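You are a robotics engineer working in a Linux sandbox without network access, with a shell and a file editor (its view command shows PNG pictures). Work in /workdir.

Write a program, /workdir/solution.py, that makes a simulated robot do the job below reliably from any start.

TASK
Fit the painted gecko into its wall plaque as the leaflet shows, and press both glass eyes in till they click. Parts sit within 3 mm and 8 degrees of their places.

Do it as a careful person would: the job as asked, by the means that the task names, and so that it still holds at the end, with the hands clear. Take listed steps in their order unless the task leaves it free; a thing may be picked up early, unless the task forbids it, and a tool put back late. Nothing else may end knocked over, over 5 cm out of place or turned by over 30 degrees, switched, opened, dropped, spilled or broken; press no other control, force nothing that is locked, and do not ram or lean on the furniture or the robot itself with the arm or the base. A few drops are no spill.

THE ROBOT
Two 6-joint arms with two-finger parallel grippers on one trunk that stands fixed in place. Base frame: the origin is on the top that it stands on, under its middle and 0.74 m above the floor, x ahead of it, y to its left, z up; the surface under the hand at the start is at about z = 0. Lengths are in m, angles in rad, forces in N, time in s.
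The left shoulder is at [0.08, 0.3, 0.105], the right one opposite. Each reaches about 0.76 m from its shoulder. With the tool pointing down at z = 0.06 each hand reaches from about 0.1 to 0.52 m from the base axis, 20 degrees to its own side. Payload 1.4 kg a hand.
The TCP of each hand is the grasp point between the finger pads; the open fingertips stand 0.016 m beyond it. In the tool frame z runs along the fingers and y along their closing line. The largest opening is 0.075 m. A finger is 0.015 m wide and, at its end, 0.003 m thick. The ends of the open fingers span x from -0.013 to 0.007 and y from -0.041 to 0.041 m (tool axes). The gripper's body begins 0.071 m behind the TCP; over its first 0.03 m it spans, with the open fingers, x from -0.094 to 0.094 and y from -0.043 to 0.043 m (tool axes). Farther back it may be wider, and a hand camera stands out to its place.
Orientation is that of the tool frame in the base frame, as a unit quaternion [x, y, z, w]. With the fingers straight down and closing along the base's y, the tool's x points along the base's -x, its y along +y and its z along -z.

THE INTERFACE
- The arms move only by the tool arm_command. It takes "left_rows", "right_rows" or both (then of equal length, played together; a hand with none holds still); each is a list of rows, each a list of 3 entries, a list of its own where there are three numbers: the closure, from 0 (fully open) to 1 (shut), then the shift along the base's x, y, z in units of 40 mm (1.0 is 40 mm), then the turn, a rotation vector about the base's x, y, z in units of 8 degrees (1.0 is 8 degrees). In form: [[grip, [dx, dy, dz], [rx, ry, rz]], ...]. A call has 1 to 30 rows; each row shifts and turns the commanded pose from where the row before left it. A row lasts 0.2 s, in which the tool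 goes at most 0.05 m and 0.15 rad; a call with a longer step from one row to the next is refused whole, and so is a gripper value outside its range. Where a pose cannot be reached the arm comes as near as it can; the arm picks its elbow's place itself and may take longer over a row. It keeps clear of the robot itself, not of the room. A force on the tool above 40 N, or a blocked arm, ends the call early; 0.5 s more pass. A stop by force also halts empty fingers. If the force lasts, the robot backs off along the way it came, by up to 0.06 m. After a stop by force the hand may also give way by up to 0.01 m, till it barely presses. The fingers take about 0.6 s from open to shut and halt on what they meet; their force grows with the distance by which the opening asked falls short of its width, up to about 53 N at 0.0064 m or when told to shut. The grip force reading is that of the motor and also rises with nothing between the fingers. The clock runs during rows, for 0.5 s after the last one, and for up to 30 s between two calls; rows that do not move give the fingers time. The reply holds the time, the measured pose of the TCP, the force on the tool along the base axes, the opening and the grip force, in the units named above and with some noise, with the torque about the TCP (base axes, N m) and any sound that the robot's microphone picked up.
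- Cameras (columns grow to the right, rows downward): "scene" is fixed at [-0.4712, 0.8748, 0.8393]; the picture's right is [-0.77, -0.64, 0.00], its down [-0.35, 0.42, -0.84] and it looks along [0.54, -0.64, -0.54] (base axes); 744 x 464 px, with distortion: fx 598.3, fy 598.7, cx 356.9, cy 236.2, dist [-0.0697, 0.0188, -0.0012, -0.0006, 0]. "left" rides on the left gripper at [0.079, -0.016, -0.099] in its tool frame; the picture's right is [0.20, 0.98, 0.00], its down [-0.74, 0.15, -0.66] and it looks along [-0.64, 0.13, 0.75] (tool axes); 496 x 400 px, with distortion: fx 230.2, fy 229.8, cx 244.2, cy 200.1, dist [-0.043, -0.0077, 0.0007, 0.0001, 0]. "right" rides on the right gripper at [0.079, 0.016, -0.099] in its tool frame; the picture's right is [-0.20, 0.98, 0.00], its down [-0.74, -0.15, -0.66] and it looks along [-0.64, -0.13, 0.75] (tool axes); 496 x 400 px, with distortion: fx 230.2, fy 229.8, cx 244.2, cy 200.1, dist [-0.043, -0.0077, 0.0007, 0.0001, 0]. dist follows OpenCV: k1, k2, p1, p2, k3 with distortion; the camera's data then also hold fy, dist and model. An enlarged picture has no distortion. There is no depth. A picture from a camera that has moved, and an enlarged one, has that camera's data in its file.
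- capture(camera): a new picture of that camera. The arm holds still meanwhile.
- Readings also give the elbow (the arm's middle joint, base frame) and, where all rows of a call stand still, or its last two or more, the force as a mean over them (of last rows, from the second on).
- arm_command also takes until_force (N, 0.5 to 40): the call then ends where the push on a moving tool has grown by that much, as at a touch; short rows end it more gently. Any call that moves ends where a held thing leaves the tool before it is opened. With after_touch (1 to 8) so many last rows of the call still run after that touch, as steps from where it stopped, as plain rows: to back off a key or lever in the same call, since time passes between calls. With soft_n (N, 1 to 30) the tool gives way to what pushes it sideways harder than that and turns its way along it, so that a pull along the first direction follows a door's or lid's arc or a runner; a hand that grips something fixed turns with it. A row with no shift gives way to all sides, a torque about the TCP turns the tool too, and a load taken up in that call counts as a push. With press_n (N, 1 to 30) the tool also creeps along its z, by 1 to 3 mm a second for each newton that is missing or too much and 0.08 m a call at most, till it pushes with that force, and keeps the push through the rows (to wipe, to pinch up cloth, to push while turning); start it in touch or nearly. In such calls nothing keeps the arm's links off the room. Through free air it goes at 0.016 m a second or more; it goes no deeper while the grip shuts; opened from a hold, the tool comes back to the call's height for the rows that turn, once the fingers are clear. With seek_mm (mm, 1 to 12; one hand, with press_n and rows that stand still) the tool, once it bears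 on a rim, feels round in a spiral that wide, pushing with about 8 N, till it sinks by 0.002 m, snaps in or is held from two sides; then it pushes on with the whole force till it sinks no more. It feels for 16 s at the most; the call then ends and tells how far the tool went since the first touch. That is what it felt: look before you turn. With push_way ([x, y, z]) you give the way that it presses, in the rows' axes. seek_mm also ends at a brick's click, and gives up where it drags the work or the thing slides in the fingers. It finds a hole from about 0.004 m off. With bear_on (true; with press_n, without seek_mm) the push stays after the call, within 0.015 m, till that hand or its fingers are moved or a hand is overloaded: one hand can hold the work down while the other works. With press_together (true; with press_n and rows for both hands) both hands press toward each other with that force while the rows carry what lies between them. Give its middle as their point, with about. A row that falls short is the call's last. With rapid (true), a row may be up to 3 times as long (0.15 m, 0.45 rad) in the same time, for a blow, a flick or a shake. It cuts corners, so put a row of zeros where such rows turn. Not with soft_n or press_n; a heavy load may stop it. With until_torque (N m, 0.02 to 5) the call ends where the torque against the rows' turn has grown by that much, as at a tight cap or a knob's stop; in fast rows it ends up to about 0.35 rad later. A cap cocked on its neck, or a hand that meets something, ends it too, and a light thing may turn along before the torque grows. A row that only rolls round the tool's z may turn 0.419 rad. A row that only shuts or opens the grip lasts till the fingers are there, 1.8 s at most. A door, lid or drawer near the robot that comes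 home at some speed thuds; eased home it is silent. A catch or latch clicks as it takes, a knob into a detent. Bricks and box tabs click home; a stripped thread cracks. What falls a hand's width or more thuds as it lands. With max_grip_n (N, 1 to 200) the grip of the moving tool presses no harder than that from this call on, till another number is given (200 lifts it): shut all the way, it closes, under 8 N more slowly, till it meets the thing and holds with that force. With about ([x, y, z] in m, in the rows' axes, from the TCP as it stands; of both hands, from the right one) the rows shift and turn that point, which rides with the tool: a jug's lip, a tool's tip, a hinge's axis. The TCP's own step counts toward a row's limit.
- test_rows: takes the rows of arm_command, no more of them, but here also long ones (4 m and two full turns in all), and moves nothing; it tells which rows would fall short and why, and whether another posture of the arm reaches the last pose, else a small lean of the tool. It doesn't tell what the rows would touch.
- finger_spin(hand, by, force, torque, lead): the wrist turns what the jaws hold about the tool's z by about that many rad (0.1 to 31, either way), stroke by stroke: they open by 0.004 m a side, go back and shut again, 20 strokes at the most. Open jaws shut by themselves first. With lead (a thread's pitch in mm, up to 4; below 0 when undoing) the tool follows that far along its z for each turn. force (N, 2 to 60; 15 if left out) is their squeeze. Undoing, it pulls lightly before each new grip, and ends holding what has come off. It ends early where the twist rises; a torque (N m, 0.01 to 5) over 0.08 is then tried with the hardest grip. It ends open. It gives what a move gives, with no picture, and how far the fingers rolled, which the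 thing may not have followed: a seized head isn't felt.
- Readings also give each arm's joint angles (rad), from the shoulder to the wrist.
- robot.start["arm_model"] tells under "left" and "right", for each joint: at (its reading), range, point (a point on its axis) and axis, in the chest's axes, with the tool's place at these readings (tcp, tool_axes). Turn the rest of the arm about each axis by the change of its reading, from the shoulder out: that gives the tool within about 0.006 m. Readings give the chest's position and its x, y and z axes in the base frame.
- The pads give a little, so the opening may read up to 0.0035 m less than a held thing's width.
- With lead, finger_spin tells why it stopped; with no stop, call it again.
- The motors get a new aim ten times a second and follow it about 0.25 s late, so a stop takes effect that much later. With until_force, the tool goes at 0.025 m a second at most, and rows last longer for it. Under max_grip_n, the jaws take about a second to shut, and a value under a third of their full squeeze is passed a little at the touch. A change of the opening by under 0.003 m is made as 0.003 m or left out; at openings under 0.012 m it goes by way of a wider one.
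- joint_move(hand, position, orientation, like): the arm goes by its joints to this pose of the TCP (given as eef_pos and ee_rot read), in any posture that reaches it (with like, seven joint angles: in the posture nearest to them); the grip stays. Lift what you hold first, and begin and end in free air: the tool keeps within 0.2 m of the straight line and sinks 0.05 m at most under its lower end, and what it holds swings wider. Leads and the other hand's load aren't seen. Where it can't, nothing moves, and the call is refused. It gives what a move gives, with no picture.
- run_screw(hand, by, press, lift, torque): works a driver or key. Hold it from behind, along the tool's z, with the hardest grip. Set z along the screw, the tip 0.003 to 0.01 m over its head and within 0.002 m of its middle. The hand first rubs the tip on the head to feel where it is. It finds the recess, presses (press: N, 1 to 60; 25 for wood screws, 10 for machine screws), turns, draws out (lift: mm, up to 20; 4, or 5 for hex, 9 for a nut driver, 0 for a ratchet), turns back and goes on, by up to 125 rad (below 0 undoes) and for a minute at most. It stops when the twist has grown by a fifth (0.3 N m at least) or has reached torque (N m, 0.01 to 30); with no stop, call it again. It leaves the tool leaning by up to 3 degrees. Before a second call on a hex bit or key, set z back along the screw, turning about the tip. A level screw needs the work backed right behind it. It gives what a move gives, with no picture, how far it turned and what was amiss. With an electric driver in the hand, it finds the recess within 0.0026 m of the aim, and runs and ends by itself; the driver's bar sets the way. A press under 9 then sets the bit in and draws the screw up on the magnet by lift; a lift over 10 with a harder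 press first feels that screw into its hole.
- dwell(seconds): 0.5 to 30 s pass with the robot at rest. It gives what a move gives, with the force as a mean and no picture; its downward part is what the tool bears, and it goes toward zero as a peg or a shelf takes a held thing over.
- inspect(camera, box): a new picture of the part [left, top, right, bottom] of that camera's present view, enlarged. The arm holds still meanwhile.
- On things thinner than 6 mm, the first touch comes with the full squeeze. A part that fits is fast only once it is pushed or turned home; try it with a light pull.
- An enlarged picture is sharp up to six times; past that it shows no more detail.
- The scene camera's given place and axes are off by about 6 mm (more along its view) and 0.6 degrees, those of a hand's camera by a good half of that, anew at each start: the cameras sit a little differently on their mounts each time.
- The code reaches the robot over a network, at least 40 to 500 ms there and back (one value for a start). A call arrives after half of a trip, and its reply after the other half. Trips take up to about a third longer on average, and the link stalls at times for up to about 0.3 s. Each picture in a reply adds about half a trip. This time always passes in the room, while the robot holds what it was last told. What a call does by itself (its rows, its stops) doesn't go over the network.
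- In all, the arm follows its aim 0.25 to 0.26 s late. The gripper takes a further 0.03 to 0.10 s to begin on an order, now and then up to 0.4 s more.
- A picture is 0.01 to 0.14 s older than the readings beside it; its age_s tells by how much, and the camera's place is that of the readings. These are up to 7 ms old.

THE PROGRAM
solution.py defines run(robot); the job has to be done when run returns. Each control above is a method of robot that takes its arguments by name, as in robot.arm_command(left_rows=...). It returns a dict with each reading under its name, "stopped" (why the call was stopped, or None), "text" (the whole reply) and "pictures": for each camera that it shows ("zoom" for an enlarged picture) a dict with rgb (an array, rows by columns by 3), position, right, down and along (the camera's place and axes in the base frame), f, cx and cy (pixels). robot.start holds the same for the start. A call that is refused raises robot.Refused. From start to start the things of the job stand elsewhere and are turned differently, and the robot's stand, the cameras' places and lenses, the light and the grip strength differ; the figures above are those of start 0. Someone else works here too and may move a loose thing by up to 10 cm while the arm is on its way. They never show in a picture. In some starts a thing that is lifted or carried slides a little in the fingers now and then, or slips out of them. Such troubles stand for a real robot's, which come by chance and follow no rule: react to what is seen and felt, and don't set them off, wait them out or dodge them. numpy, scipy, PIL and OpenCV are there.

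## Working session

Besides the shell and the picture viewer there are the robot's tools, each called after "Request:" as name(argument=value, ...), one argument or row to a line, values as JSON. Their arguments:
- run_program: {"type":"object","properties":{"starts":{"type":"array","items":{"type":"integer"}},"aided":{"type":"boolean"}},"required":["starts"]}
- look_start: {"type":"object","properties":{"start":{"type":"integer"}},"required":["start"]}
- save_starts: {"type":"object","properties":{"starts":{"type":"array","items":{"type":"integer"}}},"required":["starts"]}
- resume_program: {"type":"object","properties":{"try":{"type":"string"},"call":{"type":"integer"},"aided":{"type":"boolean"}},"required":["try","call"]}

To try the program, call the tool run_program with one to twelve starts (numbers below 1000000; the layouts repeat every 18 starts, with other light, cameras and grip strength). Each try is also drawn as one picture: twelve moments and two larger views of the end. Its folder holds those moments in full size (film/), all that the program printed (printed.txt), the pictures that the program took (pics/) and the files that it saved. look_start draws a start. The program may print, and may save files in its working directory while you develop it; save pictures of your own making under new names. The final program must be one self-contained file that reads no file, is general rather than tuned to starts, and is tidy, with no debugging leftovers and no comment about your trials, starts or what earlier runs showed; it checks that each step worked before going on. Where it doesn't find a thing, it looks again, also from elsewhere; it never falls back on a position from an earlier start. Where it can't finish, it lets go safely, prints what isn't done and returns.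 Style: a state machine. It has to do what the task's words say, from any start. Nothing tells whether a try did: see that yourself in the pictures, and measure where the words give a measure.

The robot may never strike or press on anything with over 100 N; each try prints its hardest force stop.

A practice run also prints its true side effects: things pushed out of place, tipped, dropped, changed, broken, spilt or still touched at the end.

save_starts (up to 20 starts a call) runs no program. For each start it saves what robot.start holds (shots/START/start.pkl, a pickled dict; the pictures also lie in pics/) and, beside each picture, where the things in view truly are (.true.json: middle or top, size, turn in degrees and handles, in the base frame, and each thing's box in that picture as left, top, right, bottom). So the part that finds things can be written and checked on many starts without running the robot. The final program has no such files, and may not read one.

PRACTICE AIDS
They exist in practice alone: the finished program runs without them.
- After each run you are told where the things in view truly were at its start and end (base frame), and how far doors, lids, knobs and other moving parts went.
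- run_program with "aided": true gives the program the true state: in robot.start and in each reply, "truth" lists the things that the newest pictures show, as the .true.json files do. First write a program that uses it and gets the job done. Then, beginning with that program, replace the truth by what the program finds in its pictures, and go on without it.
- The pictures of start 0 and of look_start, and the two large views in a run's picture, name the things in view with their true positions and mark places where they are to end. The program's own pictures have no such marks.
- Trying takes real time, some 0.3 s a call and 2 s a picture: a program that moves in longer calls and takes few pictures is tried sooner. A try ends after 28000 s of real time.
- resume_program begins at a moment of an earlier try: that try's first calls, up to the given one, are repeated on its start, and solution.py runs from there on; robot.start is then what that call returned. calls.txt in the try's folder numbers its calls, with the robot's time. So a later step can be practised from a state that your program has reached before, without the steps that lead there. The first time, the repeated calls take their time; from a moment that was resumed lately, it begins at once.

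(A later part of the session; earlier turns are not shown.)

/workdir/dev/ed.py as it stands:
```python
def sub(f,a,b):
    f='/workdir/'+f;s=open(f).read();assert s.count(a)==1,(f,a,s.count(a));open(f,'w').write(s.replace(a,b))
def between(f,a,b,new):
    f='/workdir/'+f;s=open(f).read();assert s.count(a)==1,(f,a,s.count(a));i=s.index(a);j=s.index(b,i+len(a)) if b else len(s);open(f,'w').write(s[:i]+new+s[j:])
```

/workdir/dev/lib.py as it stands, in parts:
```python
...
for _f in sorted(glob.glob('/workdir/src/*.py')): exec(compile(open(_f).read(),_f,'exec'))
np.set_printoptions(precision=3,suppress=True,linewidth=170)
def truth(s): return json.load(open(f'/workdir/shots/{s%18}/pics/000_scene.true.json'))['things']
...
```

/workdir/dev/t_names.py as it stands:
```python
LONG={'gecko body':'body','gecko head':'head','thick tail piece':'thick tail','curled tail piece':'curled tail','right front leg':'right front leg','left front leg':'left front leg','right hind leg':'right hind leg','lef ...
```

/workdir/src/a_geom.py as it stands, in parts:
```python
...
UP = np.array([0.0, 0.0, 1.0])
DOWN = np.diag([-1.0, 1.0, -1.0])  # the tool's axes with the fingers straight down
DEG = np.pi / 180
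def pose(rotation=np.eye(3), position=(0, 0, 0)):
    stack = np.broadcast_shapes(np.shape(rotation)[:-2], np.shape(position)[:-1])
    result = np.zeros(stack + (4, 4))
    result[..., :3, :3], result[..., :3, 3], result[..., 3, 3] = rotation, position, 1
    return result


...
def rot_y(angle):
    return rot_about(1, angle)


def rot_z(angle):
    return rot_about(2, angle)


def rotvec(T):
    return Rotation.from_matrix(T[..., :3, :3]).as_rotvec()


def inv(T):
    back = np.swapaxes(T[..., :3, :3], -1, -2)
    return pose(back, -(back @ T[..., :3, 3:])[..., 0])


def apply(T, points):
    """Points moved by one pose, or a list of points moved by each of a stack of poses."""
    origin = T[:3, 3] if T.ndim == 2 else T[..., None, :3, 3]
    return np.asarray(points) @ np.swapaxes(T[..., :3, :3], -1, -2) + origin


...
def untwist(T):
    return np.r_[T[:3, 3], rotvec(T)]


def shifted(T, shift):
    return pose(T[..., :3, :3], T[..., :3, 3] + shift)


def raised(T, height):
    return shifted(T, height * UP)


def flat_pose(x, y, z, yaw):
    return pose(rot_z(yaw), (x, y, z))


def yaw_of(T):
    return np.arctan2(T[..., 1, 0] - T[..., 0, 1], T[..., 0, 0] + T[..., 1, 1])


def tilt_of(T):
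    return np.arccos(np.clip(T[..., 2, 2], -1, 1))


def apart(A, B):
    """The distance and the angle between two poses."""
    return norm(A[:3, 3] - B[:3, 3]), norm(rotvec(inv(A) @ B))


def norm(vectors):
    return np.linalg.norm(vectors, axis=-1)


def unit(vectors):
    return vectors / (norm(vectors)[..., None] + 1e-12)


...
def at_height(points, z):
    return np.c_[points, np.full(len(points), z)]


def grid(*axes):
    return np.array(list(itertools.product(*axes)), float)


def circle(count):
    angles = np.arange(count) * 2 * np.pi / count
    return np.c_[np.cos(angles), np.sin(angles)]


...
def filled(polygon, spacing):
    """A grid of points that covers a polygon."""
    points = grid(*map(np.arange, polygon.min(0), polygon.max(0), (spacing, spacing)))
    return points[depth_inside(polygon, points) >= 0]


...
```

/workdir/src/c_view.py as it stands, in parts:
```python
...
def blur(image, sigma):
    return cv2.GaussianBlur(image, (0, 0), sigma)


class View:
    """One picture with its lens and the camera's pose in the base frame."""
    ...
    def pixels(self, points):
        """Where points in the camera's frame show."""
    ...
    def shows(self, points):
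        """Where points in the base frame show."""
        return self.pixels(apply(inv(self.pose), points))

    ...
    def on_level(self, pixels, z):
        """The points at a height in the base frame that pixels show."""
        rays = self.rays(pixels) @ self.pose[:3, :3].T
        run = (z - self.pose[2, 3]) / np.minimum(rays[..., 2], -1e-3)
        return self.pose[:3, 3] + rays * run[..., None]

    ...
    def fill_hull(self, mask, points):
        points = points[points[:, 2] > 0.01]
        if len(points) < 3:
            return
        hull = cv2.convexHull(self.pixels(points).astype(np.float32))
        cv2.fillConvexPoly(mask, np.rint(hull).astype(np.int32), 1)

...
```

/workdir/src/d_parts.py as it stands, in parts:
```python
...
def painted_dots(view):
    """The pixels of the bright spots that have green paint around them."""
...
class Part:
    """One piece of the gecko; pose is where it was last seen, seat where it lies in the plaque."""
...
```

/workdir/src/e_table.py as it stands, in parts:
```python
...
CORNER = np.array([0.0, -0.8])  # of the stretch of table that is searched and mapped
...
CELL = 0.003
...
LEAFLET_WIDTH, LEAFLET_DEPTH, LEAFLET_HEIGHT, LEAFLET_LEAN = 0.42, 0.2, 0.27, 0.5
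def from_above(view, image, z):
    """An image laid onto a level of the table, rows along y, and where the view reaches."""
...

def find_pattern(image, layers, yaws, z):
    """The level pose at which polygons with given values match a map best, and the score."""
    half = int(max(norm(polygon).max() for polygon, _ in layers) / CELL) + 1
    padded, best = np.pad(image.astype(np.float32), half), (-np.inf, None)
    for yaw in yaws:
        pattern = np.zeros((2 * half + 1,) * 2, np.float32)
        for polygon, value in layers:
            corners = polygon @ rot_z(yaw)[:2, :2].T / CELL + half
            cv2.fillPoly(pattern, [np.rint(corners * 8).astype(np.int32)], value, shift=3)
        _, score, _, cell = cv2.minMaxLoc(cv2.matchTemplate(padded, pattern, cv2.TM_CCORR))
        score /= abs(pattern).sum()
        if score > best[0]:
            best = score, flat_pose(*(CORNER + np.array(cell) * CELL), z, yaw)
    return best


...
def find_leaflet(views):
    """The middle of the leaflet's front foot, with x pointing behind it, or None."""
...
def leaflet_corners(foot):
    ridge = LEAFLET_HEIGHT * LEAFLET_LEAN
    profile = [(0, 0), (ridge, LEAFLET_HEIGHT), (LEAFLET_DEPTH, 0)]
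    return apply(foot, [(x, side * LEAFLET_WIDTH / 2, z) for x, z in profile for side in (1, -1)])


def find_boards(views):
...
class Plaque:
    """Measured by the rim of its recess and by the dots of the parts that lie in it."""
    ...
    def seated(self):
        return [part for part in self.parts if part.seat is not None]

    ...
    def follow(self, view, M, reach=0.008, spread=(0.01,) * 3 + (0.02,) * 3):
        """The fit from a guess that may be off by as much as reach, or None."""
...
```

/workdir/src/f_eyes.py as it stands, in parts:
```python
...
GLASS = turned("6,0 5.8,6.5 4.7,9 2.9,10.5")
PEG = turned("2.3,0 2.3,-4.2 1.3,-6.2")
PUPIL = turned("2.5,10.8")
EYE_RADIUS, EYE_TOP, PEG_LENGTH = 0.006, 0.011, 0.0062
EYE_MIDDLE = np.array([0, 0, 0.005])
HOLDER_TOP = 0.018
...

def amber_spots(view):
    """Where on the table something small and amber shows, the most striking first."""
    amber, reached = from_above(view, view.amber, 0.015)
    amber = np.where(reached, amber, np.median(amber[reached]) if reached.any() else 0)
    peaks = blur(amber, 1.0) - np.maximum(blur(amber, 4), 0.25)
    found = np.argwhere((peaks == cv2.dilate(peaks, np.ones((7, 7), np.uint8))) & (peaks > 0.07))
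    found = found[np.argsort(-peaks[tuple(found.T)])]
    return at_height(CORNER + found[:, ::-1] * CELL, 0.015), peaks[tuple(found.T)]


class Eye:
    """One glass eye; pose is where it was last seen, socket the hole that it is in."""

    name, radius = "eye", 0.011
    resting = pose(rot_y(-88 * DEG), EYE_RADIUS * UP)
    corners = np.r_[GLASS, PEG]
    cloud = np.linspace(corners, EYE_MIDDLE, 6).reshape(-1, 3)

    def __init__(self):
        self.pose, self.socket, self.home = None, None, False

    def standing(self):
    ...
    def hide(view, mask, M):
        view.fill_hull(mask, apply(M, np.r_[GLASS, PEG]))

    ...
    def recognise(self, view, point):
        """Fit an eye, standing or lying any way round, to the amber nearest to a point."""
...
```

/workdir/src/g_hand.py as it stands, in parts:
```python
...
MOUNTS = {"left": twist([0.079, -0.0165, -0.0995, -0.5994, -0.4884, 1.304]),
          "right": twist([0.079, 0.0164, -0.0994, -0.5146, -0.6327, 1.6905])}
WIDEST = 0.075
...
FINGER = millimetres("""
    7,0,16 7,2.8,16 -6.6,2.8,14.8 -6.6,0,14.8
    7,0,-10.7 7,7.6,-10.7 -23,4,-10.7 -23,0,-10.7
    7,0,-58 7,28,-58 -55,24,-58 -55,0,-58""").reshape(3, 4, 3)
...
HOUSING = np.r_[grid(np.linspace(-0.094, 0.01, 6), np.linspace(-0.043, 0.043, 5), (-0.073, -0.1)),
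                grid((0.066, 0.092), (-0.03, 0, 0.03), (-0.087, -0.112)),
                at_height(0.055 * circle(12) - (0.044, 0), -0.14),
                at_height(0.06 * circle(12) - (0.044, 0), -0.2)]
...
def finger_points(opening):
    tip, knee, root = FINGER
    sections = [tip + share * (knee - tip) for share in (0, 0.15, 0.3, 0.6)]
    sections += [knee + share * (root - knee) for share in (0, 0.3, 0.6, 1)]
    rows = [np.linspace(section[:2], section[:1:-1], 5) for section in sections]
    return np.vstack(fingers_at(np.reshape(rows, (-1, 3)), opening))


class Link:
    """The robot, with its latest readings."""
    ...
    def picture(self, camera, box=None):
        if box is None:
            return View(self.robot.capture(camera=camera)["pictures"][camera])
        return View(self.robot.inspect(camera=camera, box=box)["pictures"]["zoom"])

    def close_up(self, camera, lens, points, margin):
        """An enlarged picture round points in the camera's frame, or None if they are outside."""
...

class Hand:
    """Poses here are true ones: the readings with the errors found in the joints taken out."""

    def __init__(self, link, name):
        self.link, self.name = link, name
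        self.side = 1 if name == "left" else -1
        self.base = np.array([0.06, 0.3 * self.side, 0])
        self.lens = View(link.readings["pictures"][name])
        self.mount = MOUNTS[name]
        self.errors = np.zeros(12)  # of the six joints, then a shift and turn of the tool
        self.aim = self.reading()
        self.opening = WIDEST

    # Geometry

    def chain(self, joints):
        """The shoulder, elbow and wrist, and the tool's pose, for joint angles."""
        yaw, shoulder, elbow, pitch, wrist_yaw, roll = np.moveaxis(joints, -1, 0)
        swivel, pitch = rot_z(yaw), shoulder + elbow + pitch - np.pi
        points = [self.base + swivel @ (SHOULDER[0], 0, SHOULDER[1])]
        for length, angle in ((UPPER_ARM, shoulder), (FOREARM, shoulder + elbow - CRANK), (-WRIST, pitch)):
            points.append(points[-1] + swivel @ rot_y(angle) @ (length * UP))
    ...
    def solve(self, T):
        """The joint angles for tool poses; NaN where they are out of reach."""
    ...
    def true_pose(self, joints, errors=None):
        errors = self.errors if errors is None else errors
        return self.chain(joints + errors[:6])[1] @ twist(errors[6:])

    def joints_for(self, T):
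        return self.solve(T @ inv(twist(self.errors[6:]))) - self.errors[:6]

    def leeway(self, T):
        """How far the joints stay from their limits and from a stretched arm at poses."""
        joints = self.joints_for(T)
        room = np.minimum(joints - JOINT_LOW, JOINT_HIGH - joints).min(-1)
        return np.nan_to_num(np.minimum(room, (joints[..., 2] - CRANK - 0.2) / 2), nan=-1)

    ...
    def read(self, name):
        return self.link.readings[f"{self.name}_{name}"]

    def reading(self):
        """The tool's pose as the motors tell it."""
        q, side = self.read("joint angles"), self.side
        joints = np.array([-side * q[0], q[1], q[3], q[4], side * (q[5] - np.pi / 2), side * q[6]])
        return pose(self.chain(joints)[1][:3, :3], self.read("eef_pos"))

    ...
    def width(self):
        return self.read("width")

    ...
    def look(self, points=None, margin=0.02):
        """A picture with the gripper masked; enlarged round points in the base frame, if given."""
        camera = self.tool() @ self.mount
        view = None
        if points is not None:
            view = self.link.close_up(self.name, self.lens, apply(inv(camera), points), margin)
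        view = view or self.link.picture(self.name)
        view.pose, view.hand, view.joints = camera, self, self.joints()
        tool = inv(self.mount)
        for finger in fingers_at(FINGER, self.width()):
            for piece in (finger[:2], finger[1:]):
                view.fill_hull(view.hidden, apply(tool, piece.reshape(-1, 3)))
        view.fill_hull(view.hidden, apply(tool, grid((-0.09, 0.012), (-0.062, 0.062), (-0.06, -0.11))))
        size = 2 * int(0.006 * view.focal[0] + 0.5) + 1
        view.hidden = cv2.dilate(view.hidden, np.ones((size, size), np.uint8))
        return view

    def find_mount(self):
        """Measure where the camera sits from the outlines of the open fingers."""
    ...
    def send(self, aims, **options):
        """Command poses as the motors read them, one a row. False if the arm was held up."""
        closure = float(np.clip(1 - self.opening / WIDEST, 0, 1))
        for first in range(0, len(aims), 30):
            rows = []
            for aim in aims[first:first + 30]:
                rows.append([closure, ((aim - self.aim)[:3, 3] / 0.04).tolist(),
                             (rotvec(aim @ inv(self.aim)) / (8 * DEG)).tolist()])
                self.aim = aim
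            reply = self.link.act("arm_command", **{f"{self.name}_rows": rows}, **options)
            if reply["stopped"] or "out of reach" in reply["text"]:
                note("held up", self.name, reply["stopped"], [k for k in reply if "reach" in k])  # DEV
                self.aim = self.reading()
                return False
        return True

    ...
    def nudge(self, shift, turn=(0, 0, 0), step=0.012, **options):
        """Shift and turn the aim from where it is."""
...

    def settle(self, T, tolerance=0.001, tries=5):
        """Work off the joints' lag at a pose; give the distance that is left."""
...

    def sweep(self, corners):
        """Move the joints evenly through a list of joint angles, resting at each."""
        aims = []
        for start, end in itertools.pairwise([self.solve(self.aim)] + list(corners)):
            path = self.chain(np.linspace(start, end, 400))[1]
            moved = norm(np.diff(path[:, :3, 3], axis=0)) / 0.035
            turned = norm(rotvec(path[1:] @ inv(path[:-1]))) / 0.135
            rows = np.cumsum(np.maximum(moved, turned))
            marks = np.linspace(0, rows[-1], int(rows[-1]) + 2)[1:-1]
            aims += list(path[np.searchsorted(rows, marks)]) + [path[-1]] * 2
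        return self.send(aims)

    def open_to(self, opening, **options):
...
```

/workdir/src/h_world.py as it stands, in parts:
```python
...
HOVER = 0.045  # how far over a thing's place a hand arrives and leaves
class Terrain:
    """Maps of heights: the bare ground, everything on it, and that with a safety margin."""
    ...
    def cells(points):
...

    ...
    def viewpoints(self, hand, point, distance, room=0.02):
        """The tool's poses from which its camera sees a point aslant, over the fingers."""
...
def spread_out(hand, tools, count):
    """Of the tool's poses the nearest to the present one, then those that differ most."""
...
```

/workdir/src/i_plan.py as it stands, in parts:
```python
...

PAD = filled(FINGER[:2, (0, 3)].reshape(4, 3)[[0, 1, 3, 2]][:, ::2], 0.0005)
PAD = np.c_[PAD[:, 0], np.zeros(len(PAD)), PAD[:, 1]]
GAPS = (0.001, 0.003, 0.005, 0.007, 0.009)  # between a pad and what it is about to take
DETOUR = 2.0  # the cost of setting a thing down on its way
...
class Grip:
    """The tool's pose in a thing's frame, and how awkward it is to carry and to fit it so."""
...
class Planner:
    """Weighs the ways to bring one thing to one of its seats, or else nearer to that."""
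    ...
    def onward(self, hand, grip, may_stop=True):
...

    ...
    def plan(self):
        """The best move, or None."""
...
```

```bash
cd /workdir; python3 - <<'E'
import sys;sys.path.insert(0,'dev')
from ed import *
sub('src/i_plan.py','''PAD = filled(FINGER[:2, (0, 3)].reshape(4, 3)[[0, 1, 3, 2]][:, ::2], 0.0005)
PAD = np.c_[PAD[:, 0], np.zeros(len(PAD)), PAD[:, 1]]
''','''PAD = np.linspace(*np.linspace(FINGER[:2, 0], FINGER[:2, 3], 30, axis=1), 50).reshape(-1, 3)
''')
between('src/g_hand.py','class Hand:','    # Geometry','''class Scene:
    """The fixed camera."""

    accuracy = 0.006

    def __init__(self, link, hands):
        self.link, self.hands = link, hands
        self.lens = View(link.readings["pictures"]["scene"])
        self.pose = self.lens.pose

    def look(self, points=None, margin=0.02):
        """A picture with the arms masked; enlarged round points in the base frame, if given."""
        back = inv(self.pose)
        view = None if points is None else self.link.close_up("scene", self.lens, apply(back, points), margin)
        view = view or self.link.picture("scene")
        view.pose, view.camera = self.pose, self
        for hand in self.hands:
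            joints, tool = hand.chain(hand.joints())
            for ends in itertools.pairwise([hand.base] + joints):
                view.fill_hull(view.hidden, apply(back, np.vstack([end + 0.035 * CUBE for end in ends])))
            view.fill_hull(view.hidden, apply(back @ tool, np.r_[HOUSING, finger_points(WIDEST)]))
        return view


class Hand:
    """Poses here are true ones: the readings with the errors found in the joints taken out."""

    accuracy = 0.001

    def __init__(self, link, name):
        self.link, self.name = link, name
        self.side = 1 if name == "left" else -1
        self.base = np.array([0.06, 0.3 * self.side, 0])
        self.parking = pose(rot_z(1.3 * self.side) @ rot_y(-0.3) @ DOWN, (0.14, 0.62 * self.side, 0.15))
        self.lens = View(link.readings["pictures"][name])
        self.mount = MOUNTS[name]
        self.errors = np.zeros(12)  # of the six joints, then a shift and turn of the tool
        self.aim = self.reading()
        self.adrift = False  # whether a stop or a press has left the aim in doubt
        self.opening = WIDEST
        self.held, self.hold = None, None  # a thing, and its pose in the tool's frame

''')
sub('src/g_hand.py','view.pose, view.hand, view.joints = camera, self, self.joints()','view.pose, view.camera, view.joints = camera, self, self.joints()')
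sub('src/g_hand.py','''            if reply["stopped"] or "out of reach" in reply["text"]:
                note("held up", self.name, reply["stopped"], [k for k in reply if "reach" in k])  # DEV
                self.aim = self.reading()
                return False
''','''            held_up = reply["stopped"] or "out of reach" in reply["text"]
            if held_up or "press_n" in options:
                self.aim, self.adrift = self.reading(), True
            if held_up:
                note("held up", self.name, reply["stopped"], [k for k in reply if "reach" in k])  # DEV
                return False
''')
sub('src/g_hand.py','''    def sweep(self, corners):''','''    def rise(self, height=0.045):
        """Go straight up, or as far as the arm can."""
        for share in (1, 0.7, 0.4):
            if self.leeway(raised(self.tool(), share * height)) > 0.01:
                self.nudge(share * height * UP)
                break
        if self.adrift:
            self.aim, self.adrift = self.reading(), False

    def sweep(self, corners):''')
sub('src/a_geom.py','''

def circle(count):''','''

CUBE = grid(*[(-1, 1)] * 3)


def circle(count):''')
sub('src/a_geom.py','''def yaw_of(T):''','''def levelled(T):
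    return pose(rot_z(yaw_of(T)), T[:3, 3])


def yaw_of(T):''')
sub('src/f_eyes.py','''        self.pose, self.socket, self.home = None, None, False
''','''        self.pose, self.seat, self.home = None, None, False
        self.sightings = []
''')
between('src/f_eyes.py','def amber_spots(view):','class Eye:','''def amber_spots(view):
    """Where on the table something small and amber shows, the most striking first."""
    amber, reached = from_above(view, view.amber, 0.015)
    paint, _ = from_above(view, (view.green > GREEN).astype(np.float32), 0.015)
    amber = np.where(reached, amber, 0)
    peaks = (blur(amber, 1.0) - np.maximum(blur(amber, 4), 0.25)) * (blur(paint, 2) < 0.25)
    found = np.argwhere((peaks == cv2.dilate(peaks, np.ones((7, 7), np.uint8))) & (peaks > 0.07))
    found = found[np.argsort(-peaks[tuple(found.T)])]
    return at_height(CORNER + found[:, ::-1] * CELL, 0.015)


''')
sub('src/e_table.py','''def find_pattern(''','''def green_patches(view):
    """For each patch of paint that no known part explains, the points that it covers."""
    known, _ = from_above(view, view.others.astype(np.float32), 0.018)
    paint, reached = from_above(view, (view.green > GREEN).astype(np.float32), 0.018)
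    paint = (blur(paint * reached, 1) > 0.5) & ~ndimage.binary_dilation(known > 0.5, iterations=3)
    labels, count = ndimage.label(paint)
    patches = [CORNER + np.argwhere(labels == label)[:, ::-1] * CELL for label in range(1, count + 1)]
    return [at_height(patch, 0.018) for patch in patches if len(patch) > 30]


def find_pattern(''')
E
git init -q . 2>/dev/null; mv src/i_plan.py src/i_plan.py.t; mv src/h_world.py src/h_room.py; mv src/i_plan.py.t src/i_plan.py
cat > src/j_world.py <<'E'


# --------------------------------------------------------------------------------------
# What is known about the table, and how it is found out
# --------------------------------------------------------------------------------------

LEVELS = np.array([0, BOARD, 2 * HALF, BOARD + 2 * HALF])  # that something can lie on
LOOKING_PLACES = [(0.3, 0.3), (0.18, 0.15), (0.45, 0.2), (0.5, 0.42), (0.25, 0.48), (0.42, 0.03)]  # y outward


class World:
    def __init__(self, link):
        self.hands = [Hand(link, "left"), Hand(link, "right")]
        self.scene = Scene(link, self.hands)
        self.parts = [Part(name) for name in SHAPES]
        self.head = self.parts[1]
        self.eyes = [Eye(), Eye()]
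        self.plaque = Plaque(self.parts)
        self.leaflet, self.boards = None, []
        self.holders = []  # where an eye has stood
        self.suspects = []  # where there is paint, but no part was recognised
        self.setbacks = []  # hands and poses of the tool that did not work

    def things(self):
        return self.parts + self.eyes

    # Getting about

    def park(self, hand):
        if apart(hand.tool(), hand.parking)[0] < 0.04:
            return True
        route = Terrain(self).route(hand, hand.joints_for(hand.parking), np.zeros((0, 3)))
        return route is not None and hand.sweep(route)

    def travel(self, hand, tool):
        """Bring a hand to a pose in free air, with the other one out of the way."""
        if not all(self.park(other) for other in self.hands if other is not hand):
            return False
        load = apply(hand.hold, hand.held.corners) if hand.held else np.zeros((0, 3))
        route = Terrain(self, without=hand.held).route(hand, hand.joints_for(tool), load)
        note("travel", hand.name, tool[:3, 3], route and len(route))  # DEV
        if route is None or not hand.sweep(route):
            self.setbacks.append((hand, tool))
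            hand.rise(0.02)
            return False
        return True

    def visit(self, point, count, distance=0.2, hands=None):
        """Go to viewpoints round a point, one after the other, and yield the hand at each."""
        terrain = Terrain(self)
        for hand in hands or sorted(self.hands, key=lambda hand: norm(hand.tool()[:3, 3] - point)):
            tools = terrain.viewpoints(hand, point, distance)
            tools = tools if len(tools) else terrain.viewpoints(hand, point, distance + 0.08)
            for tool in spread_out(hand, tools, count):
                if self.travel(hand, tool):
                    count -= 1
                    yield hand
            if count <= 0:
                return

    # Looking

    def look(self, camera, points=None, margin=0.02, at=None):
        """A picture in which the known things are marked, but for the one looked at."""
        view = camera.look(points, margin)
        for thing in self.things():
            if thing is not at and thing.pose is not None and all(thing is not hand.held for hand in self.hands):
                thing.hide(view, view.others, inv(view.pose) @ thing.pose)
        return view

    def without_leaflet(self, view):
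        """Mask the leaflet, for the parts that are printed on it."""
        if self.leaflet is not None:
            sheet = grid(np.linspace(-1, 1, 12) * (LEAFLET_WIDTH / 2 + 0.01), np.linspace(0.03, LEAFLET_HEIGHT, 8))
            sheet = np.c_[sheet[:, 1] * LEAFLET_LEAN, sheet]
            view.fill_hull(view.hidden, apply(inv(view.pose) @ self.leaflet, sheet))
        return view

    def within_reach(self, point):
        return point[0] > 0.03 and min(norm(point - hand.base) for hand in self.hands) < 0.68

    def find_furniture(self, views):
        leaflet = find_leaflet(views)
        self.leaflet = self.leaflet if leaflet is None else leaflet
        for view in views if self.leaflet is not None else ():
            foot = np.linspace(*leaflet_corners(self.leaflet).reshape(3, 2, 3).swapaxes(0, 1), 8)
            view.fill_hull(view.hidden, apply(inv(view.pose), foot.reshape(-1, 3)))
        self.boards = find_boards(views) or self.boards

    def find_plaque(self, view):
        """The plaque's fit in a picture of the whole table, wherever it lies."""
        fit = None
        if self.plaque.pose is not None:
            fit = self.plaque.follow(view, inv(view.pose) @ self.plaque.pose, 0.02, (0.03,) * 3 + (0.06,) * 3)
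        return fit or self.plaque.recognise(view)

    def place_plaque(self, T):
        """Take a new pose for the plaque, and carry along what is fitted."""
        self.plaque.pose = flat_pose(*T[:2, 3], HALF, yaw_of(T))
        for part in self.plaque.seated():
            part.pose = self.plaque.pose @ part.seat
        for eye in self.eyes:
            if eye.seat is not None:
                eye.pose = self.head.pose @ eye.seat

    def calibrate(self, sightings):
        """Find the joints' errors and the plaque's pose that explain how the hands saw it."""
        def misfit(x):
            back = inv(flat_pose(x[24], x[25], HALF, x[26]))
            errors = dict(zip(self.hands, x[:24].reshape(2, 12)))
            seen = [back @ view.camera.true_pose(view.joints, errors[view.camera]) @ view.camera.mount @ M
                    for view, M in sightings]
            spread = np.tile(np.repeat([0.04, 0.003, 0.008], [6, 3, 3]), 2)
            return np.r_[(np.array([untwist(T) for T in seen]) / np.repeat([0.0007, 0.004], 3)).ravel(), x[:24] / spread]

        start = np.r_[self.hands[0].errors, self.hands[1].errors, self.plaque.pose[:2, 3], yaw_of(self.plaque.pose)]
        x = least_squares(misfit, start, x_scale=0.01, loss="soft_l1", f_scale=2).x
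        self.hands[0].errors, self.hands[1].errors = x[:24].reshape(2, 12)
        self.place_plaque(flat_pose(x[24], x[25], HALF, x[26]))
        for view, _ in sightings:
            view.pose = view.camera.true_pose(view.joints) @ view.camera.mount
        note("calibrate", len(sightings), "misfit", misfit(x)[:-24].reshape(-1, 6)[-1], "rms", misfit(x)[:-24].std())  # DEV

    def sight_part(self, part, view, fit):
        T = view.pose @ fit.M
        if view.camera is self.scene:
            level = 0.013 if tilt_of(T) < 45 * DEG else 0.015
            T[:3, 3] = view.on_level(view.shows(T[:3, 3]), level)
        part.pose = levelled(T) if tilt_of(T) < 3 * DEG else T
        self.suspects = [point for point in self.suspects if norm(point - T[:3, 3]) > part.radius + 0.02]
        show(view, part, fit)  # DEV

    def sight_eye(self, eye, view, fit):
        """A picture tells the way to an eye better than its distance: use its height and other views."""
        T = view.pose @ fit.M
        middle = apply(T, EYE_MIDDLE)
        ray = middle - view.pose[:3, 3]
        along = np.outer(unit(ray), unit(ray))
        scatter = (np.eye(3) - along) * view.camera.accuracy ** 2 + along * (0.04 * norm(ray)) ** 2
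        eye.sightings = [(point, other) for point, other in eye.sightings[-3:]
                         if (point - middle) @ np.linalg.solve(scatter + other, point - middle) < 20]
        eye.sightings.append((middle, scatter))
        scatter = np.linalg.inv(sum(np.linalg.inv(other) for _, other in eye.sightings))
        height = (scatter @ sum(np.linalg.solve(other, point) for point, other in eye.sightings))[2]
        standing = tilt_of(T) < 45 * DEG
        levels = np.array([HOLDER_TOP, LEVELS[-1]]) if standing else LEVELS
        spots = np.array([view.on_level(view.shows(middle), level + (0.005 if standing else EYE_RADIUS))
                          for level in levels])
        ground = Terrain(self, without=eye).exact[Terrain.cells(spots)]
        odds = (spots[:, 2] - height) ** 2 / (scatter[2, 2] + 1e-6)
        odds += 5 * (abs(np.maximum(ground, HOLDER_TOP * standing) - levels) > 0.003)
        eye.pose = shifted(T, spots[odds.argmin()] - middle)
        if standing and odds.argmin() == 0:
            self.holders.append(eye.pose[:3, 3])
        show(view, eye, fit, "height %.4f" % height)  # DEV

    def measure(self, hand, thing):
        """Look closely where a thing is thought to be. False if it is not there."""
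        view = self.look(hand, apply(thing.pose, thing.corners), 0.02, at=thing)
        fit = thing.follow(view, inv(view.pose) @ thing.pose)
        if fit:
            (self.sight_eye if isinstance(thing, Eye) else self.sight_part)(thing, view, fit)
        else:  # DEV
            show(view, thing, None)  # DEV
        return fit is not None

    def scan(self, camera):
        """Take a wide picture, and enlarge what in it may be a part or an eye not yet known there."""
        wide = self.without_leaflet(self.look(camera))
        for patch in green_patches(wide):
            middle = patch.mean(0)
            if not self.within_reach(middle):
                continue
            view = self.without_leaflet(camera.look(patch, 0.025))
            dots, explained = painted_dots(view), False
            for part in self.parts:
                fit = part.recognise(view, dots) if part.seat is None else None
                if fit:
                    self.sight_part(part, view, fit)
                    explained |= norm(part.pose[:3, 3] - middle) < part.radius
            if not explained and all(norm(point - middle) > 0.03 for point in self.suspects):
                self.suspects.append(middle)
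                show(view, None, None, "suspect %s" % middle)  # DEV
        for point in [point for point in amber_spots(wide) if self.within_reach(point)][:5]:
            eye = next((eye for eye in self.eyes if eye.pose is None), None)
            if eye is None or self.eye_near(point, 0.02):
                continue
            view = self.without_leaflet(camera.look(point[None], 0.03))
            fit = eye.recognise(view, point)
            if fit and not self.eye_near(view.on_level(view.pixels(apply(fit.M, EYE_MIDDLE)), 0.015), 0.02):
                self.sight_eye(eye, view, fit)
            else:  # DEV
                show(view, None, None, "no eye %s" % point)  # DEV

    def eye_near(self, point, distance):
        return any(eye.pose is not None and norm((eye.pose[:3, 3] - point)[:2]) < distance for eye in self.eyes)

    def search(self, thing, last):
        """Scan from ever more places till a thing is found: round its last place, then all over."""
        def cameras():
            if last is not None:
                yield from self.visit(last, 2, 0.24)
            for hand in self.hands:
                self.park(hand)
            yield self.scene
            for point in list(self.suspects):
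                yield from self.visit(point, 4)
                self.suspects = [other for other in self.suspects if other is not point]
            for count in (1, 3):
                for hand, (x, y) in itertools.product(self.hands, LOOKING_PLACES):
                    yield from self.visit(np.array([x, y * hand.side, 0]), count, 0.26, [hand])

        for camera in cameras():
            self.scan(camera)
            if thing.pose is not None:
                return True
        return False
E
cat > src/k_job.py <<'E'


# --------------------------------------------------------------------------------------
# The job
# --------------------------------------------------------------------------------------

class State(Enum):
    PREPARE = auto()
    CALIBRATE = auto()
    SURVEY = auto()
    CHOOSE = auto()
    SEARCH = auto()
    APPROACH = auto()
    GRASP = auto()
    CARRY = auto()
    FIT_PART = auto()
    FIT_EYE = auto()
    SET_DOWN = auto()
    RELEASE = auto()
    CHECK = auto()
    PRESS = auto()
    VERIFY = auto()
    GIVE_UP = auto()
    DONE = auto()


class Job:
    """Each state is a method that does one step, checks it and gives the next state."""

    def __init__(self, robot):
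        self.world = World(Link(robot))
        self.state = State.PREPARE
        self.thing, self.move = None, None
        self.clearing = False  # whether the thing is only being taken out of another's way
        self.attempts = Counter()

    def run(self):
        while self.state is not State.DONE:
            checkpoint(self)  # DEV
            self.state = getattr(self, self.state.name.lower())()

    def prepare(self):
        world = self.world
        for hand in world.hands:
            hand.find_mount()
            hand.sweep([hand.joints_for(hand.parking)])
        view = world.look(world.scene)
        world.find_furniture([view])
        fit = world.find_plaque(view)
        show(view, world.plaque, fit)  # DEV
        if fit is None:
            return State.GIVE_UP
        T = view.pose @ fit.M
        world.place_plaque(pose(T[:3, :3], view.on_level(view.shows(T[:3, 3]), HALF)))
        return State.CALIBRATE

    def calibrate(self):
        world, sightings = self.world, []
        first = world.plaque.pose[:3, 3]
        for hand in world.hands[::-1]:
            tools = spread_out(hand, Terrain(world).viewpoints(hand, first, 0.25, 0.035), 6)
            for tool in sorted(tools, key=lambda tool: hand.side * hand.joints_for(tool)[5]):
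                if world.travel(hand, tool):
                    view = world.look(hand)
                    fit = world.find_plaque(view)
                    show(view, world.plaque, fit)  # DEV
                    if fit:
                        sightings.append((view, fit.M))
                        world.calibrate(sightings)
        world.scene.pose = shifted(world.scene.pose, world.plaque.pose[:3, 3] - first)
        world.find_furniture([view for view, _ in sightings])
        return State.SURVEY

    def survey(self):
        world = self.world
        for hand in world.hands:
            world.park(hand)
        world.find_furniture([world.look(world.scene)])
        world.scan(world.scene)
        return State.CHOOSE

    def choose(self):
        self.thing = next((part for part in self.world.parts if part.seat is None), None)
        if self.thing is None:
            return State.VERIFY
        self.attempts[self.thing] += 1
        if self.attempts[self.thing] > 5:
            return State.GIVE_UP
        return State.SEARCH if self.thing.pose is None else State.APPROACH

    def search(self):
        last = None if self.thing.pose is None else self.thing.pose[:3, 3]
        self.thing.pose = None
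        return State.CHOOSE if self.world.search(self.thing, last) else State.GIVE_UP

    def planner(self):
        return Planner(self.world, self.thing, (self.world.plaque.pose @ self.thing.place)[None])

    def approach(self):
        """Plan, go near and look; plan anew until the hand is where the plan wants it."""
        world, thing = self.world, self.thing
        for _ in range(5):
            move = self.planner().plan()
            note("plan", thing.name, move and describe(move))  # DEV
            if move is None:
                return State.SEARCH
            hand = move.hand
            hover = shifted(move.pick, HOVER * UP + 0.025 * move.pick[:3, 0] * (1, 1, 0))
            if hand.leeway(hover) < 0.03:
                hover = raised(move.pick, HOVER)
            if self.move and self.move.hand is hand and np.less(apart(hand.tool(), hover), (0.02, 0.3)).all():
                self.move = move
                return State.GRASP
            self.move = None
            hand.opening = WIDEST
            if world.travel(hand, hover):
                if not world.measure(hand, thing):
                    return State.SEARCH
                self.move = move
        return State.CHOOSE

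    def grasp(self):
        world, thing, move = self.world, self.thing, self.move
        hand = move.hand
        hand.opening = min(move.grip.width + 2 * move.gap, WIDEST)
        hand.move(raised(move.pick, 0.017))
        before = thing.pose
        if not world.measure(hand, thing):
            note("second look failed")  # DEV
        pick = thing.pose @ inv(before) @ move.pick
        note("correction", untwist(inv(move.pick) @ pick) * MM)  # DEV
        hand.settle(raised(pick, 0.017), 0.0015)
        hand.nudge(-0.017 * UP, step=0.006)
        hand.settle(pick, 0.0012, 2)
        note("at pick", untwist(inv(pick) @ hand.tool()) * MM)  # DEV
        hold = inv(hand.tool()) @ thing.pose
        hand.open_to(0)
        note("width", hand.width(), move.grip.width)  # DEV
        hand.rise()
        if not -0.005 < hand.width() - move.grip.width < 0.004:
            hand.open_to(WIDEST)
            self.move = None
            return State.CHOOSE
        hand.held, hand.hold = thing, inv(move.grip.tool)
        self.measure_held()
        return State.CARRY

    def measure_held(self, margin=0.02):
        hand = self.move.hand
        view = self.world.look(hand, apply(hand.tool() @ hand.hold, hand.held.corners), margin)
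        fit = hand.held.follow(view, inv(hand.mount) @ hand.hold, 0.004)
        show(view, hand.held, fit)  # DEV
        if fit:
            note("hold change", untwist(hand.mount @ fit.M @ inv(hand.hold)) * MM, fit.counts, fit.shares)  # DEV
            hand.hold = hand.mount @ fit.M
            hand.held.pose = view.pose @ fit.M
        return view if fit else None

    def carry(self):
        hand = self.move.hand
        grip = Grip(inv(hand.hold), self.move.grip.width, 0, self.move.grip.fitting_cost)
        move = self.planner().onward(hand, grip)
        note("onward", describe(move))  # DEV
        self.move = move
        self.world.travel(hand, raised(move.goal @ grip.tool, 0.03))
        return State.FIT_PART if move.final else State.SET_DOWN

    def offset(self):
        """The held part's pose in the frame of its place, from one picture; that frame's pose."""
        world, hand = self.world, self.move.hand
        part = hand.held
        view = self.measure_held(0.035)
        if view is None:
            return None
        part.hide(view, view.others, inv(view.pose) @ part.pose)
        fit = world.plaque.follow(view, inv(view.pose) @ world.plaque.pose, 0.005, (0.005, 0.005, 0.002, 0.004, 0.004, 0.03))
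        show(view, world.plaque, fit)  # DEV
        if fit is None:
            return None
        world.place_plaque(view.pose @ fit.M)
        self.place = view.pose @ fit.M @ part.place
        note("offset", untwist(inv(self.place) @ part.pose) * MM, fit.counts, np.round(fit.shares, 2), "plaque z", (view.pose @ fit.M)[2, 3], "F", hand.read("force"), "lag", untwist(hand.aim @ inv(hand.reading()))[3:] / DEG, (hand.aim - hand.reading())[:3, 3] * 1e3)  # DEV
        return inv(self.place) @ part.pose

    def steer(self, shift):
        """Move the held part from where it was just seen to a point in the frame of its place."""
        hand = self.move.hand
        tool, goal = hand.tool(), self.place @ pose(position=shift) @ inv(hand.hold)
        hand.nudge(goal[:3, 3] - tool[:3, 3], rotvec(goal @ inv(tool)), step=0.004)

    def fit_part(self):
        world, hand, part = self.world, self.move.hand, self.thing
        away = np.zeros(3)
        for other in world.plaque.seated():
            near = KDTree(apply(other.seat, at_height(other.rim, 0))[:, :2]).query(part.rim + part.place[:2, 3])[0] < 0.003
            away[:2] -= part.outward[near].sum(0)
        away = 0.003 * unit(away)
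        self.place = world.plaque.pose @ part.place
        self.offset()
        self.steer(away + 0.019 * UP)
        self.offset()
        self.steer(away + 0.009 * UP)
        for _ in range(4):
            offset = self.offset()
            if offset is not None and norm(offset[:2, 3]) < 0.0005 and abs(yaw_of(offset)) * part.radius < 0.0004:
                break
            self.steer(0.0085 * UP)
        else:
            self.offset()
        hand.nudge(-0.008 * UP, step=0.003)
        offset = self.offset()
        if offset is None or offset[2, 3] > 0.0035:
            hand.send([hand.aim] * 4, press_n=8, seek_mm=3, push_way=[0, 0, -1])
            note("seek", hand.link.readings["text"][:400])  # DEV
        else:
            hand.nudge(-0.003 * UP)
        self.offset()
        return State.RELEASE

    def set_down(self):
        hand = self.move.hand
        self.measure_held()
        hand.move(raised(self.move.goal @ inv(hand.hold), -0.002), step=0.006)
        return State.RELEASE

    def release(self):
        hand = self.move.hand
        self.thing.pose = hand.tool() @ hand.hold
        hand.held = None
        hand.open_to(hand.width() + 0.008)
        hand.rise()
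        hand.open_to(WIDEST)
        return State.CHECK

    def check(self):
        world, part, hand = self.world, self.thing, self.move.hand
        final, self.move = self.move.final, None
        view = world.look(hand, apply(part.pose, part.corners), 0.035, at=part)
        fit = part.follow(view, inv(view.pose) @ part.pose)
        if fit is None:
            return State.SEARCH
        world.sight_part(part, view, fit)
        if final:
            part.hide(view, view.others, fit.M)
            plaque = world.plaque.follow(view, inv(view.pose) @ world.plaque.pose, 0.005, (0.005, 0.005, 0.002, 0.004, 0.004, 0.03))
            show(view, world.plaque, plaque)  # DEV
            if plaque:
                seat = inv(plaque.M) @ fit.M
                offset = inv(part.place) @ seat
                note("SEAT", part.name, untwist(offset) * MM, loud=True)  # DEV
                if norm(offset[:3, 3]) < 0.0025 and tilt_of(offset) < 3 * DEG:
                    part.seat = flat_pose(*seat[:2, 3], BOARD, yaw_of(seat))
                    world.place_plaque(view.pose @ plaque.M)
        return State.CHOOSE

    def verify(self):
        return State.DONE

    def give_up(self):
        print("gave up")
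        return State.DONE


def run(robot):
    return dev_run(robot)  # DEV
    Job(robot).run()
E
cat > dev/devlayer.py <<'E'


# ---- dev layer
import pickle, time, io, os, base64, traceback, zlib
np.set_printoptions(precision=4, suppress=True, linewidth=200)
MM = np.array([1e3] * 3 + [1 / DEG] * 3)
RESUME = None
DEV = dict(n=0, pics=0, log=[], out=None, job=None, t=0, truth=None, stop=None, k=0)
LONG={'body':'gecko body','head':'gecko head','thick tail':'thick tail piece','curled tail':'curled tail piece'}
def _s(a):
    if isinstance(a, (list, tuple)) and len(a) and isinstance(a[0], (float, np.floating)): a = np.array(a)
    if isinstance(a, np.ndarray) and a.dtype.kind == 'f':
        return '[' + ' '.join(('%.4f' if abs(a).max() < .7 and len(a.ravel()) == 3 else '%.2f') % v for v in a.ravel()) + ']'
    if isinstance(a, (list, tuple)): return '[' + ' '.join(_s(v) for v in a) + ']'
    return '%.4f' % a if isinstance(a, (float, np.floating)) else str(a)
def note(*a, loud=False):
    line = '%d t%.0f ' % (DEV['n'], DEV['t']) + ' '.join(_s(v) for v in a)
    if loud: print(line)
    if DEV['out']: DEV['out'].write(line + '\n'); DEV['out'].flush()
def describe(m):
    return '%s %s c%.1f lean%.0f w%.0f gap%.0f' % (m.hand.name, 'final' if m.final else 'stop(%.2f,%.2f)' % tuple(m.goal[:2, 3]) if m.goal is not None else 'none', m.cost, np.arcsin(m.pick[2, 0]) / DEG if m.pick is not None else 0, m.grip.width * 1e3, m.gap * 1e3)
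def show(view, thing, fit, text=''):
    if not DEV['out']: return
    if not hasattr(view, 'im'):
        view.im = view.rgb[:, :, ::-1].astype(np.uint8).copy(); view.lines = 0; DEV['k'] += 1; view.file = 'dbg/%03d_c%d' % (DEV['k'], DEV['n'])
        pickle.dump(dict(pose=view.pose, pic=view.number, hidden=np.packbits(view.hidden), others=np.packbits(view.others)), open(view.file + '.pkl', 'wb'))
        cv2.drawContours(view.im, cv2.findContours(view.hidden, cv2.RETR_LIST, cv2.CHAIN_APPROX_SIMPLE)[0], -1, (0, 0, 255), 1)
    name = getattr(thing, 'name', 'plaque' if thing else '')
    M = fit.M if fit else None if thing is None or thing.pose is None else inv(view.pose) @ thing.pose
    line = lambda p, c: cv2.polylines(view.im, [np.rint(p * 8).astype(np.int32)], True, c if fit else (0, 255, 255), 1, cv2.LINE_AA, 3)
    if M is not None:
        if isinstance(thing, Eye):
            for P in (GLASS, PEG, PUPIL): line(cv2.convexHull(view.pixels(apply(M, P)).astype(np.float32)), (255, 0, 0))
        elif isinstance(thing, Part): line(view.pixels(apply(M, at_height(thing.outline, HALF))), (255, 0, 255))
        else: line(view.pixels(apply(M, at_height(RECESS, HALF))), (255, 255, 0))
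    label = '%s %s %s' % (name, _s(np.array(fit.shares, float)[:2]) if fit else 'NONE', text); view.lines += 1
    cv2.putText(view.im, label, (3, 16 + 16 * view.lines), 0, .5, (255, 0, 0), 1, cv2.LINE_AA)
    cv2.imwrite(view.file + '.jpg', view.im)
    W = view.pose @ M if M is not None else None
    note('  saw' if fit else '  MISS', view.file[4:7], label, *([W[:3, 3], 'yaw %.1f tilt %.1f' % (yaw_of(W) / DEG, tilt_of(W) / DEG), fit.counts[:3]] if fit else []))
_init = View.__init__
def _view_init(self, picture):
    _init(self, picture); self.number = DEV['pics']
View.__init__ = _view_init
class Recorder:
    def __init__(s, robot): s.robot, s.start, s.Refused = robot, robot.start, robot.Refused
    def __getattr__(s, name):
        def call(**kw):
            r = getattr(s.robot, name)(**kw); DEV['n'] += 1; DEV['t'] = r.get('time_s', DEV['t'])
            if name in ('capture', 'inspect'): DEV['pics'] += 1
            if 'truth' in r: DEV['truth'] = r['truth']
            DEV['log'].append(dict(n=DEV['n'], name=name, kw=kw, reply={k: v for k, v in r.items() if k != 'pictures'}))
            heard = [l for l in r['text'].split('\n') if 'sound' in l.lower() or 'click' in l.lower() or 'thud' in l.lower()]
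            if heard: note('HEARD', heard)
            return r
        return call
class _P(pickle.Pickler):
    def persistent_id(s, o):
        if isinstance(o, type) and globals().get(o.__name__) is o and o.__module__ == Job.__module__: return o.__name__
        if isinstance(o, Recorder): return 'robot'
        if isinstance(o, np.ndarray) and o.size > 60000: return 'none'
class _U(pickle.Unpickler):
    def persistent_load(s, k): return DEV.get('robot') if k == 'robot' else None if k == 'none' else globals()[k]
def checkpoint(job):
    note('==', job.state.name, getattr(job.thing, 'name', ''))
    if not DEV['out']: return
    b = io.BytesIO(); _P(b).dump((job, DEV['n'])); open('state/%04d_%s.pkl' % (DEV['n'], job.state.name), 'wb').write(zlib.compress(b.getvalue()))
    if DEV['stop'] and DEV['stop'](job): raise StopIteration
def dev_run(robot):
    os.makedirs('dbg', exist_ok=True); os.makedirs('state', exist_ok=True); DEV['out'] = open('log.txt', 'w'); t0 = time.time()
    rec = DEV['robot'] = Recorder(robot)
    try:
        if RESUME:
            job, DEV['n'] = _U(io.BytesIO(zlib.decompress(base64.b64decode(RESUME)))).load()
        else: job = Job(rec)
        DEV['job'] = job
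        globals().get('experiment', Job.run)(job)
    except StopIteration: pass
    except Exception:
        note(traceback.format_exc(), loud=True)
    pickle.dump(DEV['log'], open('log.pkl', 'wb'))
    w = DEV['job'].world
    note('end: calls', DEV['n'], 'pics', DEV['pics'], 'real %.0f' % (time.time() - t0), 'attempts', [DEV['job'].attempts[t] for t in w.things()], loud=True)
    note('errors', w.hands[0].errors[:6] / DEG, w.hands[1].errors[:6] / DEG, 'leaflet', None if w.leaflet is None else w.leaflet[:3, 3], 'boards', [b[:3, 3] for b in w.boards])
E
cat > dev/build.py <<'E'
"""build.py [final | dev [extra.py] [state.pkl]]"""
import sys,glob,base64,re
src=''.join(open(f).read() for f in sorted(glob.glob('/workdir/src/*.py')))
if sys.argv[1]=='final':
    src=''.join(l for l in src.splitlines(True) if not l.rstrip().endswith('# DEV'))
else:
    src+=open('/workdir/dev/devlayer.py').read()
    for a in sys.argv[2:]:
        if a.endswith('.py'): src+='\n'+open(a).read()
        else: src+='\nRESUME=%r\n'%base64.b64encode(open(a,'rb').read()).decode()
compile(src,'solution.py','exec');open('/workdir/solution.py','w').write(src);print(len(src.splitlines()),'lines',len(src),'bytes')
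E
sed -i "s#^np.set_printoptions#exec(open('/workdir/dev/devlayer.py').read())\nnp.set_printoptions#" dev/lib.py
cat > dev/x_stop.py <<'E'
DEV['stop']=lambda job: job.state is State.CHOOSE and (job.world.parts[1].seat is not None or sum(job.attempts.values())>3)
E
python3 dev/build.py dev dev/x_stop.py; python3 -m pyflakes solution.py 2>&1 | head; python3 dev/t_plan.py 3
```

```text
1995 lines 98336 bytes
python3.13: No module named pyflakes
3 1.4s body: ls(0.38,0.44) c2.9 lean-12 gap7 > lF c0.5 lean-12 gap7 | head: rs(0.42,-0.40) c3.8 lean12 gap3 > rF c0.6 lean-12 gap7 | tt: rF c0.4 lean-12 gap7 | cc: ls(0.18,0.14) c2.7 lean0 gap7 > rF c0.4 lean-12 gap7 | lf: lF c0.4 lean-12 gap7 | rf: rF c0.6 lean-12 gap7 | lh: rF c0.4 lean-12 gap7 | rh: lF c0.7 lean-24 gap7 | eye: lF c9.6 lean37 gap2 | eye: lF c0.4 lean-12 gap7
```

Request:
run_program(
  starts=[1,4],
  aided=true,
)

```text
start 1: the program ran to its end; ended at 173 s after 129 calls; force stops 0; side effects: none; picture: runs/008_start1/film.png
truly, at the start (base frame, m): gecko plaque middle [0.32, 0.0, 0.008], turned -90.0 degrees; gecko body middle [0.305, 0.388, 0.018], turned 85.0 degrees; gecko head middle [0.175, -0.194, 0.016], turned -43.0 degrees; thick tail piece middle [0.174, -0.418, 0.008], turned -8.0 degrees; curled tail piece middle [0.162, 0.198, 0.014], turned 155.0 degrees; right front leg middle [0.358, -0.377, 0.018], turned -157.0 degrees; left front leg middle [0.335, 0.254, 0.018], turned -105.0 degrees; right hind leg middle [0.2, 0.305, 0.018], turned -136.0 degrees; left hind leg middle [0.303, -0.256, 0.018], turned -60.0 degrees; glass eye middle [0.41, 0.275, 0.021], turned -90.0 degrees; glass eye middle [0.189, 0.43, 0.006], turned -39.0 degrees; left gecko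 board middle [0.31, 0.295, 0.009], turned -90.0 degrees; right gecko board middle [0.31, -0.295, 0.005], turned -90.0 degrees; gecko leaflet middle [0.572, -0.023, 0.133], turned -91.0 degrees
truly, at the end (base frame, m): gecko plaque middle [0.32, 0.0, 0.008], turned -90.0 degrees; gecko body middle [0.319, 0.03, 0.018], turned -90.0 degrees; gecko head middle [0.175, -0.194, 0.016], turned -43.0 degrees; thick tail piece middle [0.174, -0.418, 0.008], turned -8.0 degrees; curled tail piece middle [0.162, 0.198, 0.014], turned 155.0 degrees; right front leg middle [0.358, -0.377, 0.018], turned -157.0 degrees; left front leg middle [0.335, 0.254, 0.018], turned -105.0 degrees; right hind leg middle [0.2, 0.305, 0.018], turned -136.0 degrees; left hind leg middle [0.303, -0.256, 0.018], turned -60.0 degrees; glass eye middle [0.41, 0.275, 0.021], turned -90.0 degrees; glass eye middle [0.189, 0.43, 0.006], turned -39.0 degrees; right gecko board middle [0.31, -0.295, 0.005], turned -90.0 degrees; gecko leaflet middle [0.572, -0.023, 0.133], turned -91.0 degrees
91 t140 SEAT body [1.87 0.99 2.45 4.86 -2.32 0.40]
118 t163 SEAT body [0.35 0.12 -0.26 -0.08 -0.15 0.02]
129 t172 end: calls 129 pics 70 real 218 attempts [3 1 0 0 0 0 0 0 0 0]

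start 4: the program ran to its end; ended at 199 s after 116 calls; force stops 0; side effects: none; picture: runs/008_start4/film.png
truly, at the start (base frame, m): gecko plaque middle [0.37, 0.0, 0.008], turned -90.0 degrees; gecko body middle [0.356, 0.396, 0.018], turned 98.0 degrees; gecko head middle [0.189, -0.352, 0.008], turned -135.0 degrees; thick tail piece middle [0.449, -0.202, 0.018], turned -3.0 degrees; curled tail piece middle [0.304, 0.263, 0.018], turned 101.0 degrees; right front leg middle [0.352, -0.369, 0.018], turned -164.0 degrees; left front leg middle [0.385, 0.254, 0.018], turned -105.0 degrees; right hind leg middle [0.274, 0.394, 0.018], turned -91.0 degrees; left hind leg middle [0.353, -0.256, 0.018], turned -60.0 degrees; glass eye middle [0.46, 0.275, 0.021], turned -90.0 degrees; glass eye middle [0.442, 0.17, 0.006], turned -31.0 degrees; right gecko board middle [0.36, -0.295, 0.005], turned -90.0 degrees; left gecko board middle [0.36, 0.295, 0.009], turned -90.0 degrees; gecko leaflet middle [0.614, 0.014, 0.133], turned -93.0 degrees
truly, at the end (base frame, m): gecko plaque middle [0.37, 0.0, 0.008], turned -90.0 degrees; gecko body middle [0.369, 0.03, 0.018], turned -90.0 degrees; gecko head middle [0.189, -0.352, 0.008], turned -135.0 degrees; thick tail piece middle [0.449, -0.202, 0.018], turned -3.0 degrees; curled tail piece middle [0.304, 0.263, 0.018], turned 101.0 degrees; right front leg middle [0.352, -0.369, 0.018], turned -164.0 degrees; left front leg middle [0.385, 0.254, 0.018], turned -105.0 degrees; right hind leg middle [0.274, 0.394, 0.018], turned -91.0 degrees; left hind leg middle [0.353, -0.256, 0.018], turned -60.0 degrees; glass eye middle [0.46, 0.275, 0.021], turned -90.0 degrees; right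 gecko board middle [0.36, -0.295, 0.005], turned -90.0 degrees; left gecko board middle [0.36, 0.295, 0.009], turned -90.0 degrees
75 t118 SEAT body [0.21 0.27 -0.27 -0.11 -0.15 -0.00]
116 t199 end: calls 116 pics 52 real 199 attempts [1 3 0 0 0 0 0 0 0 0]
```

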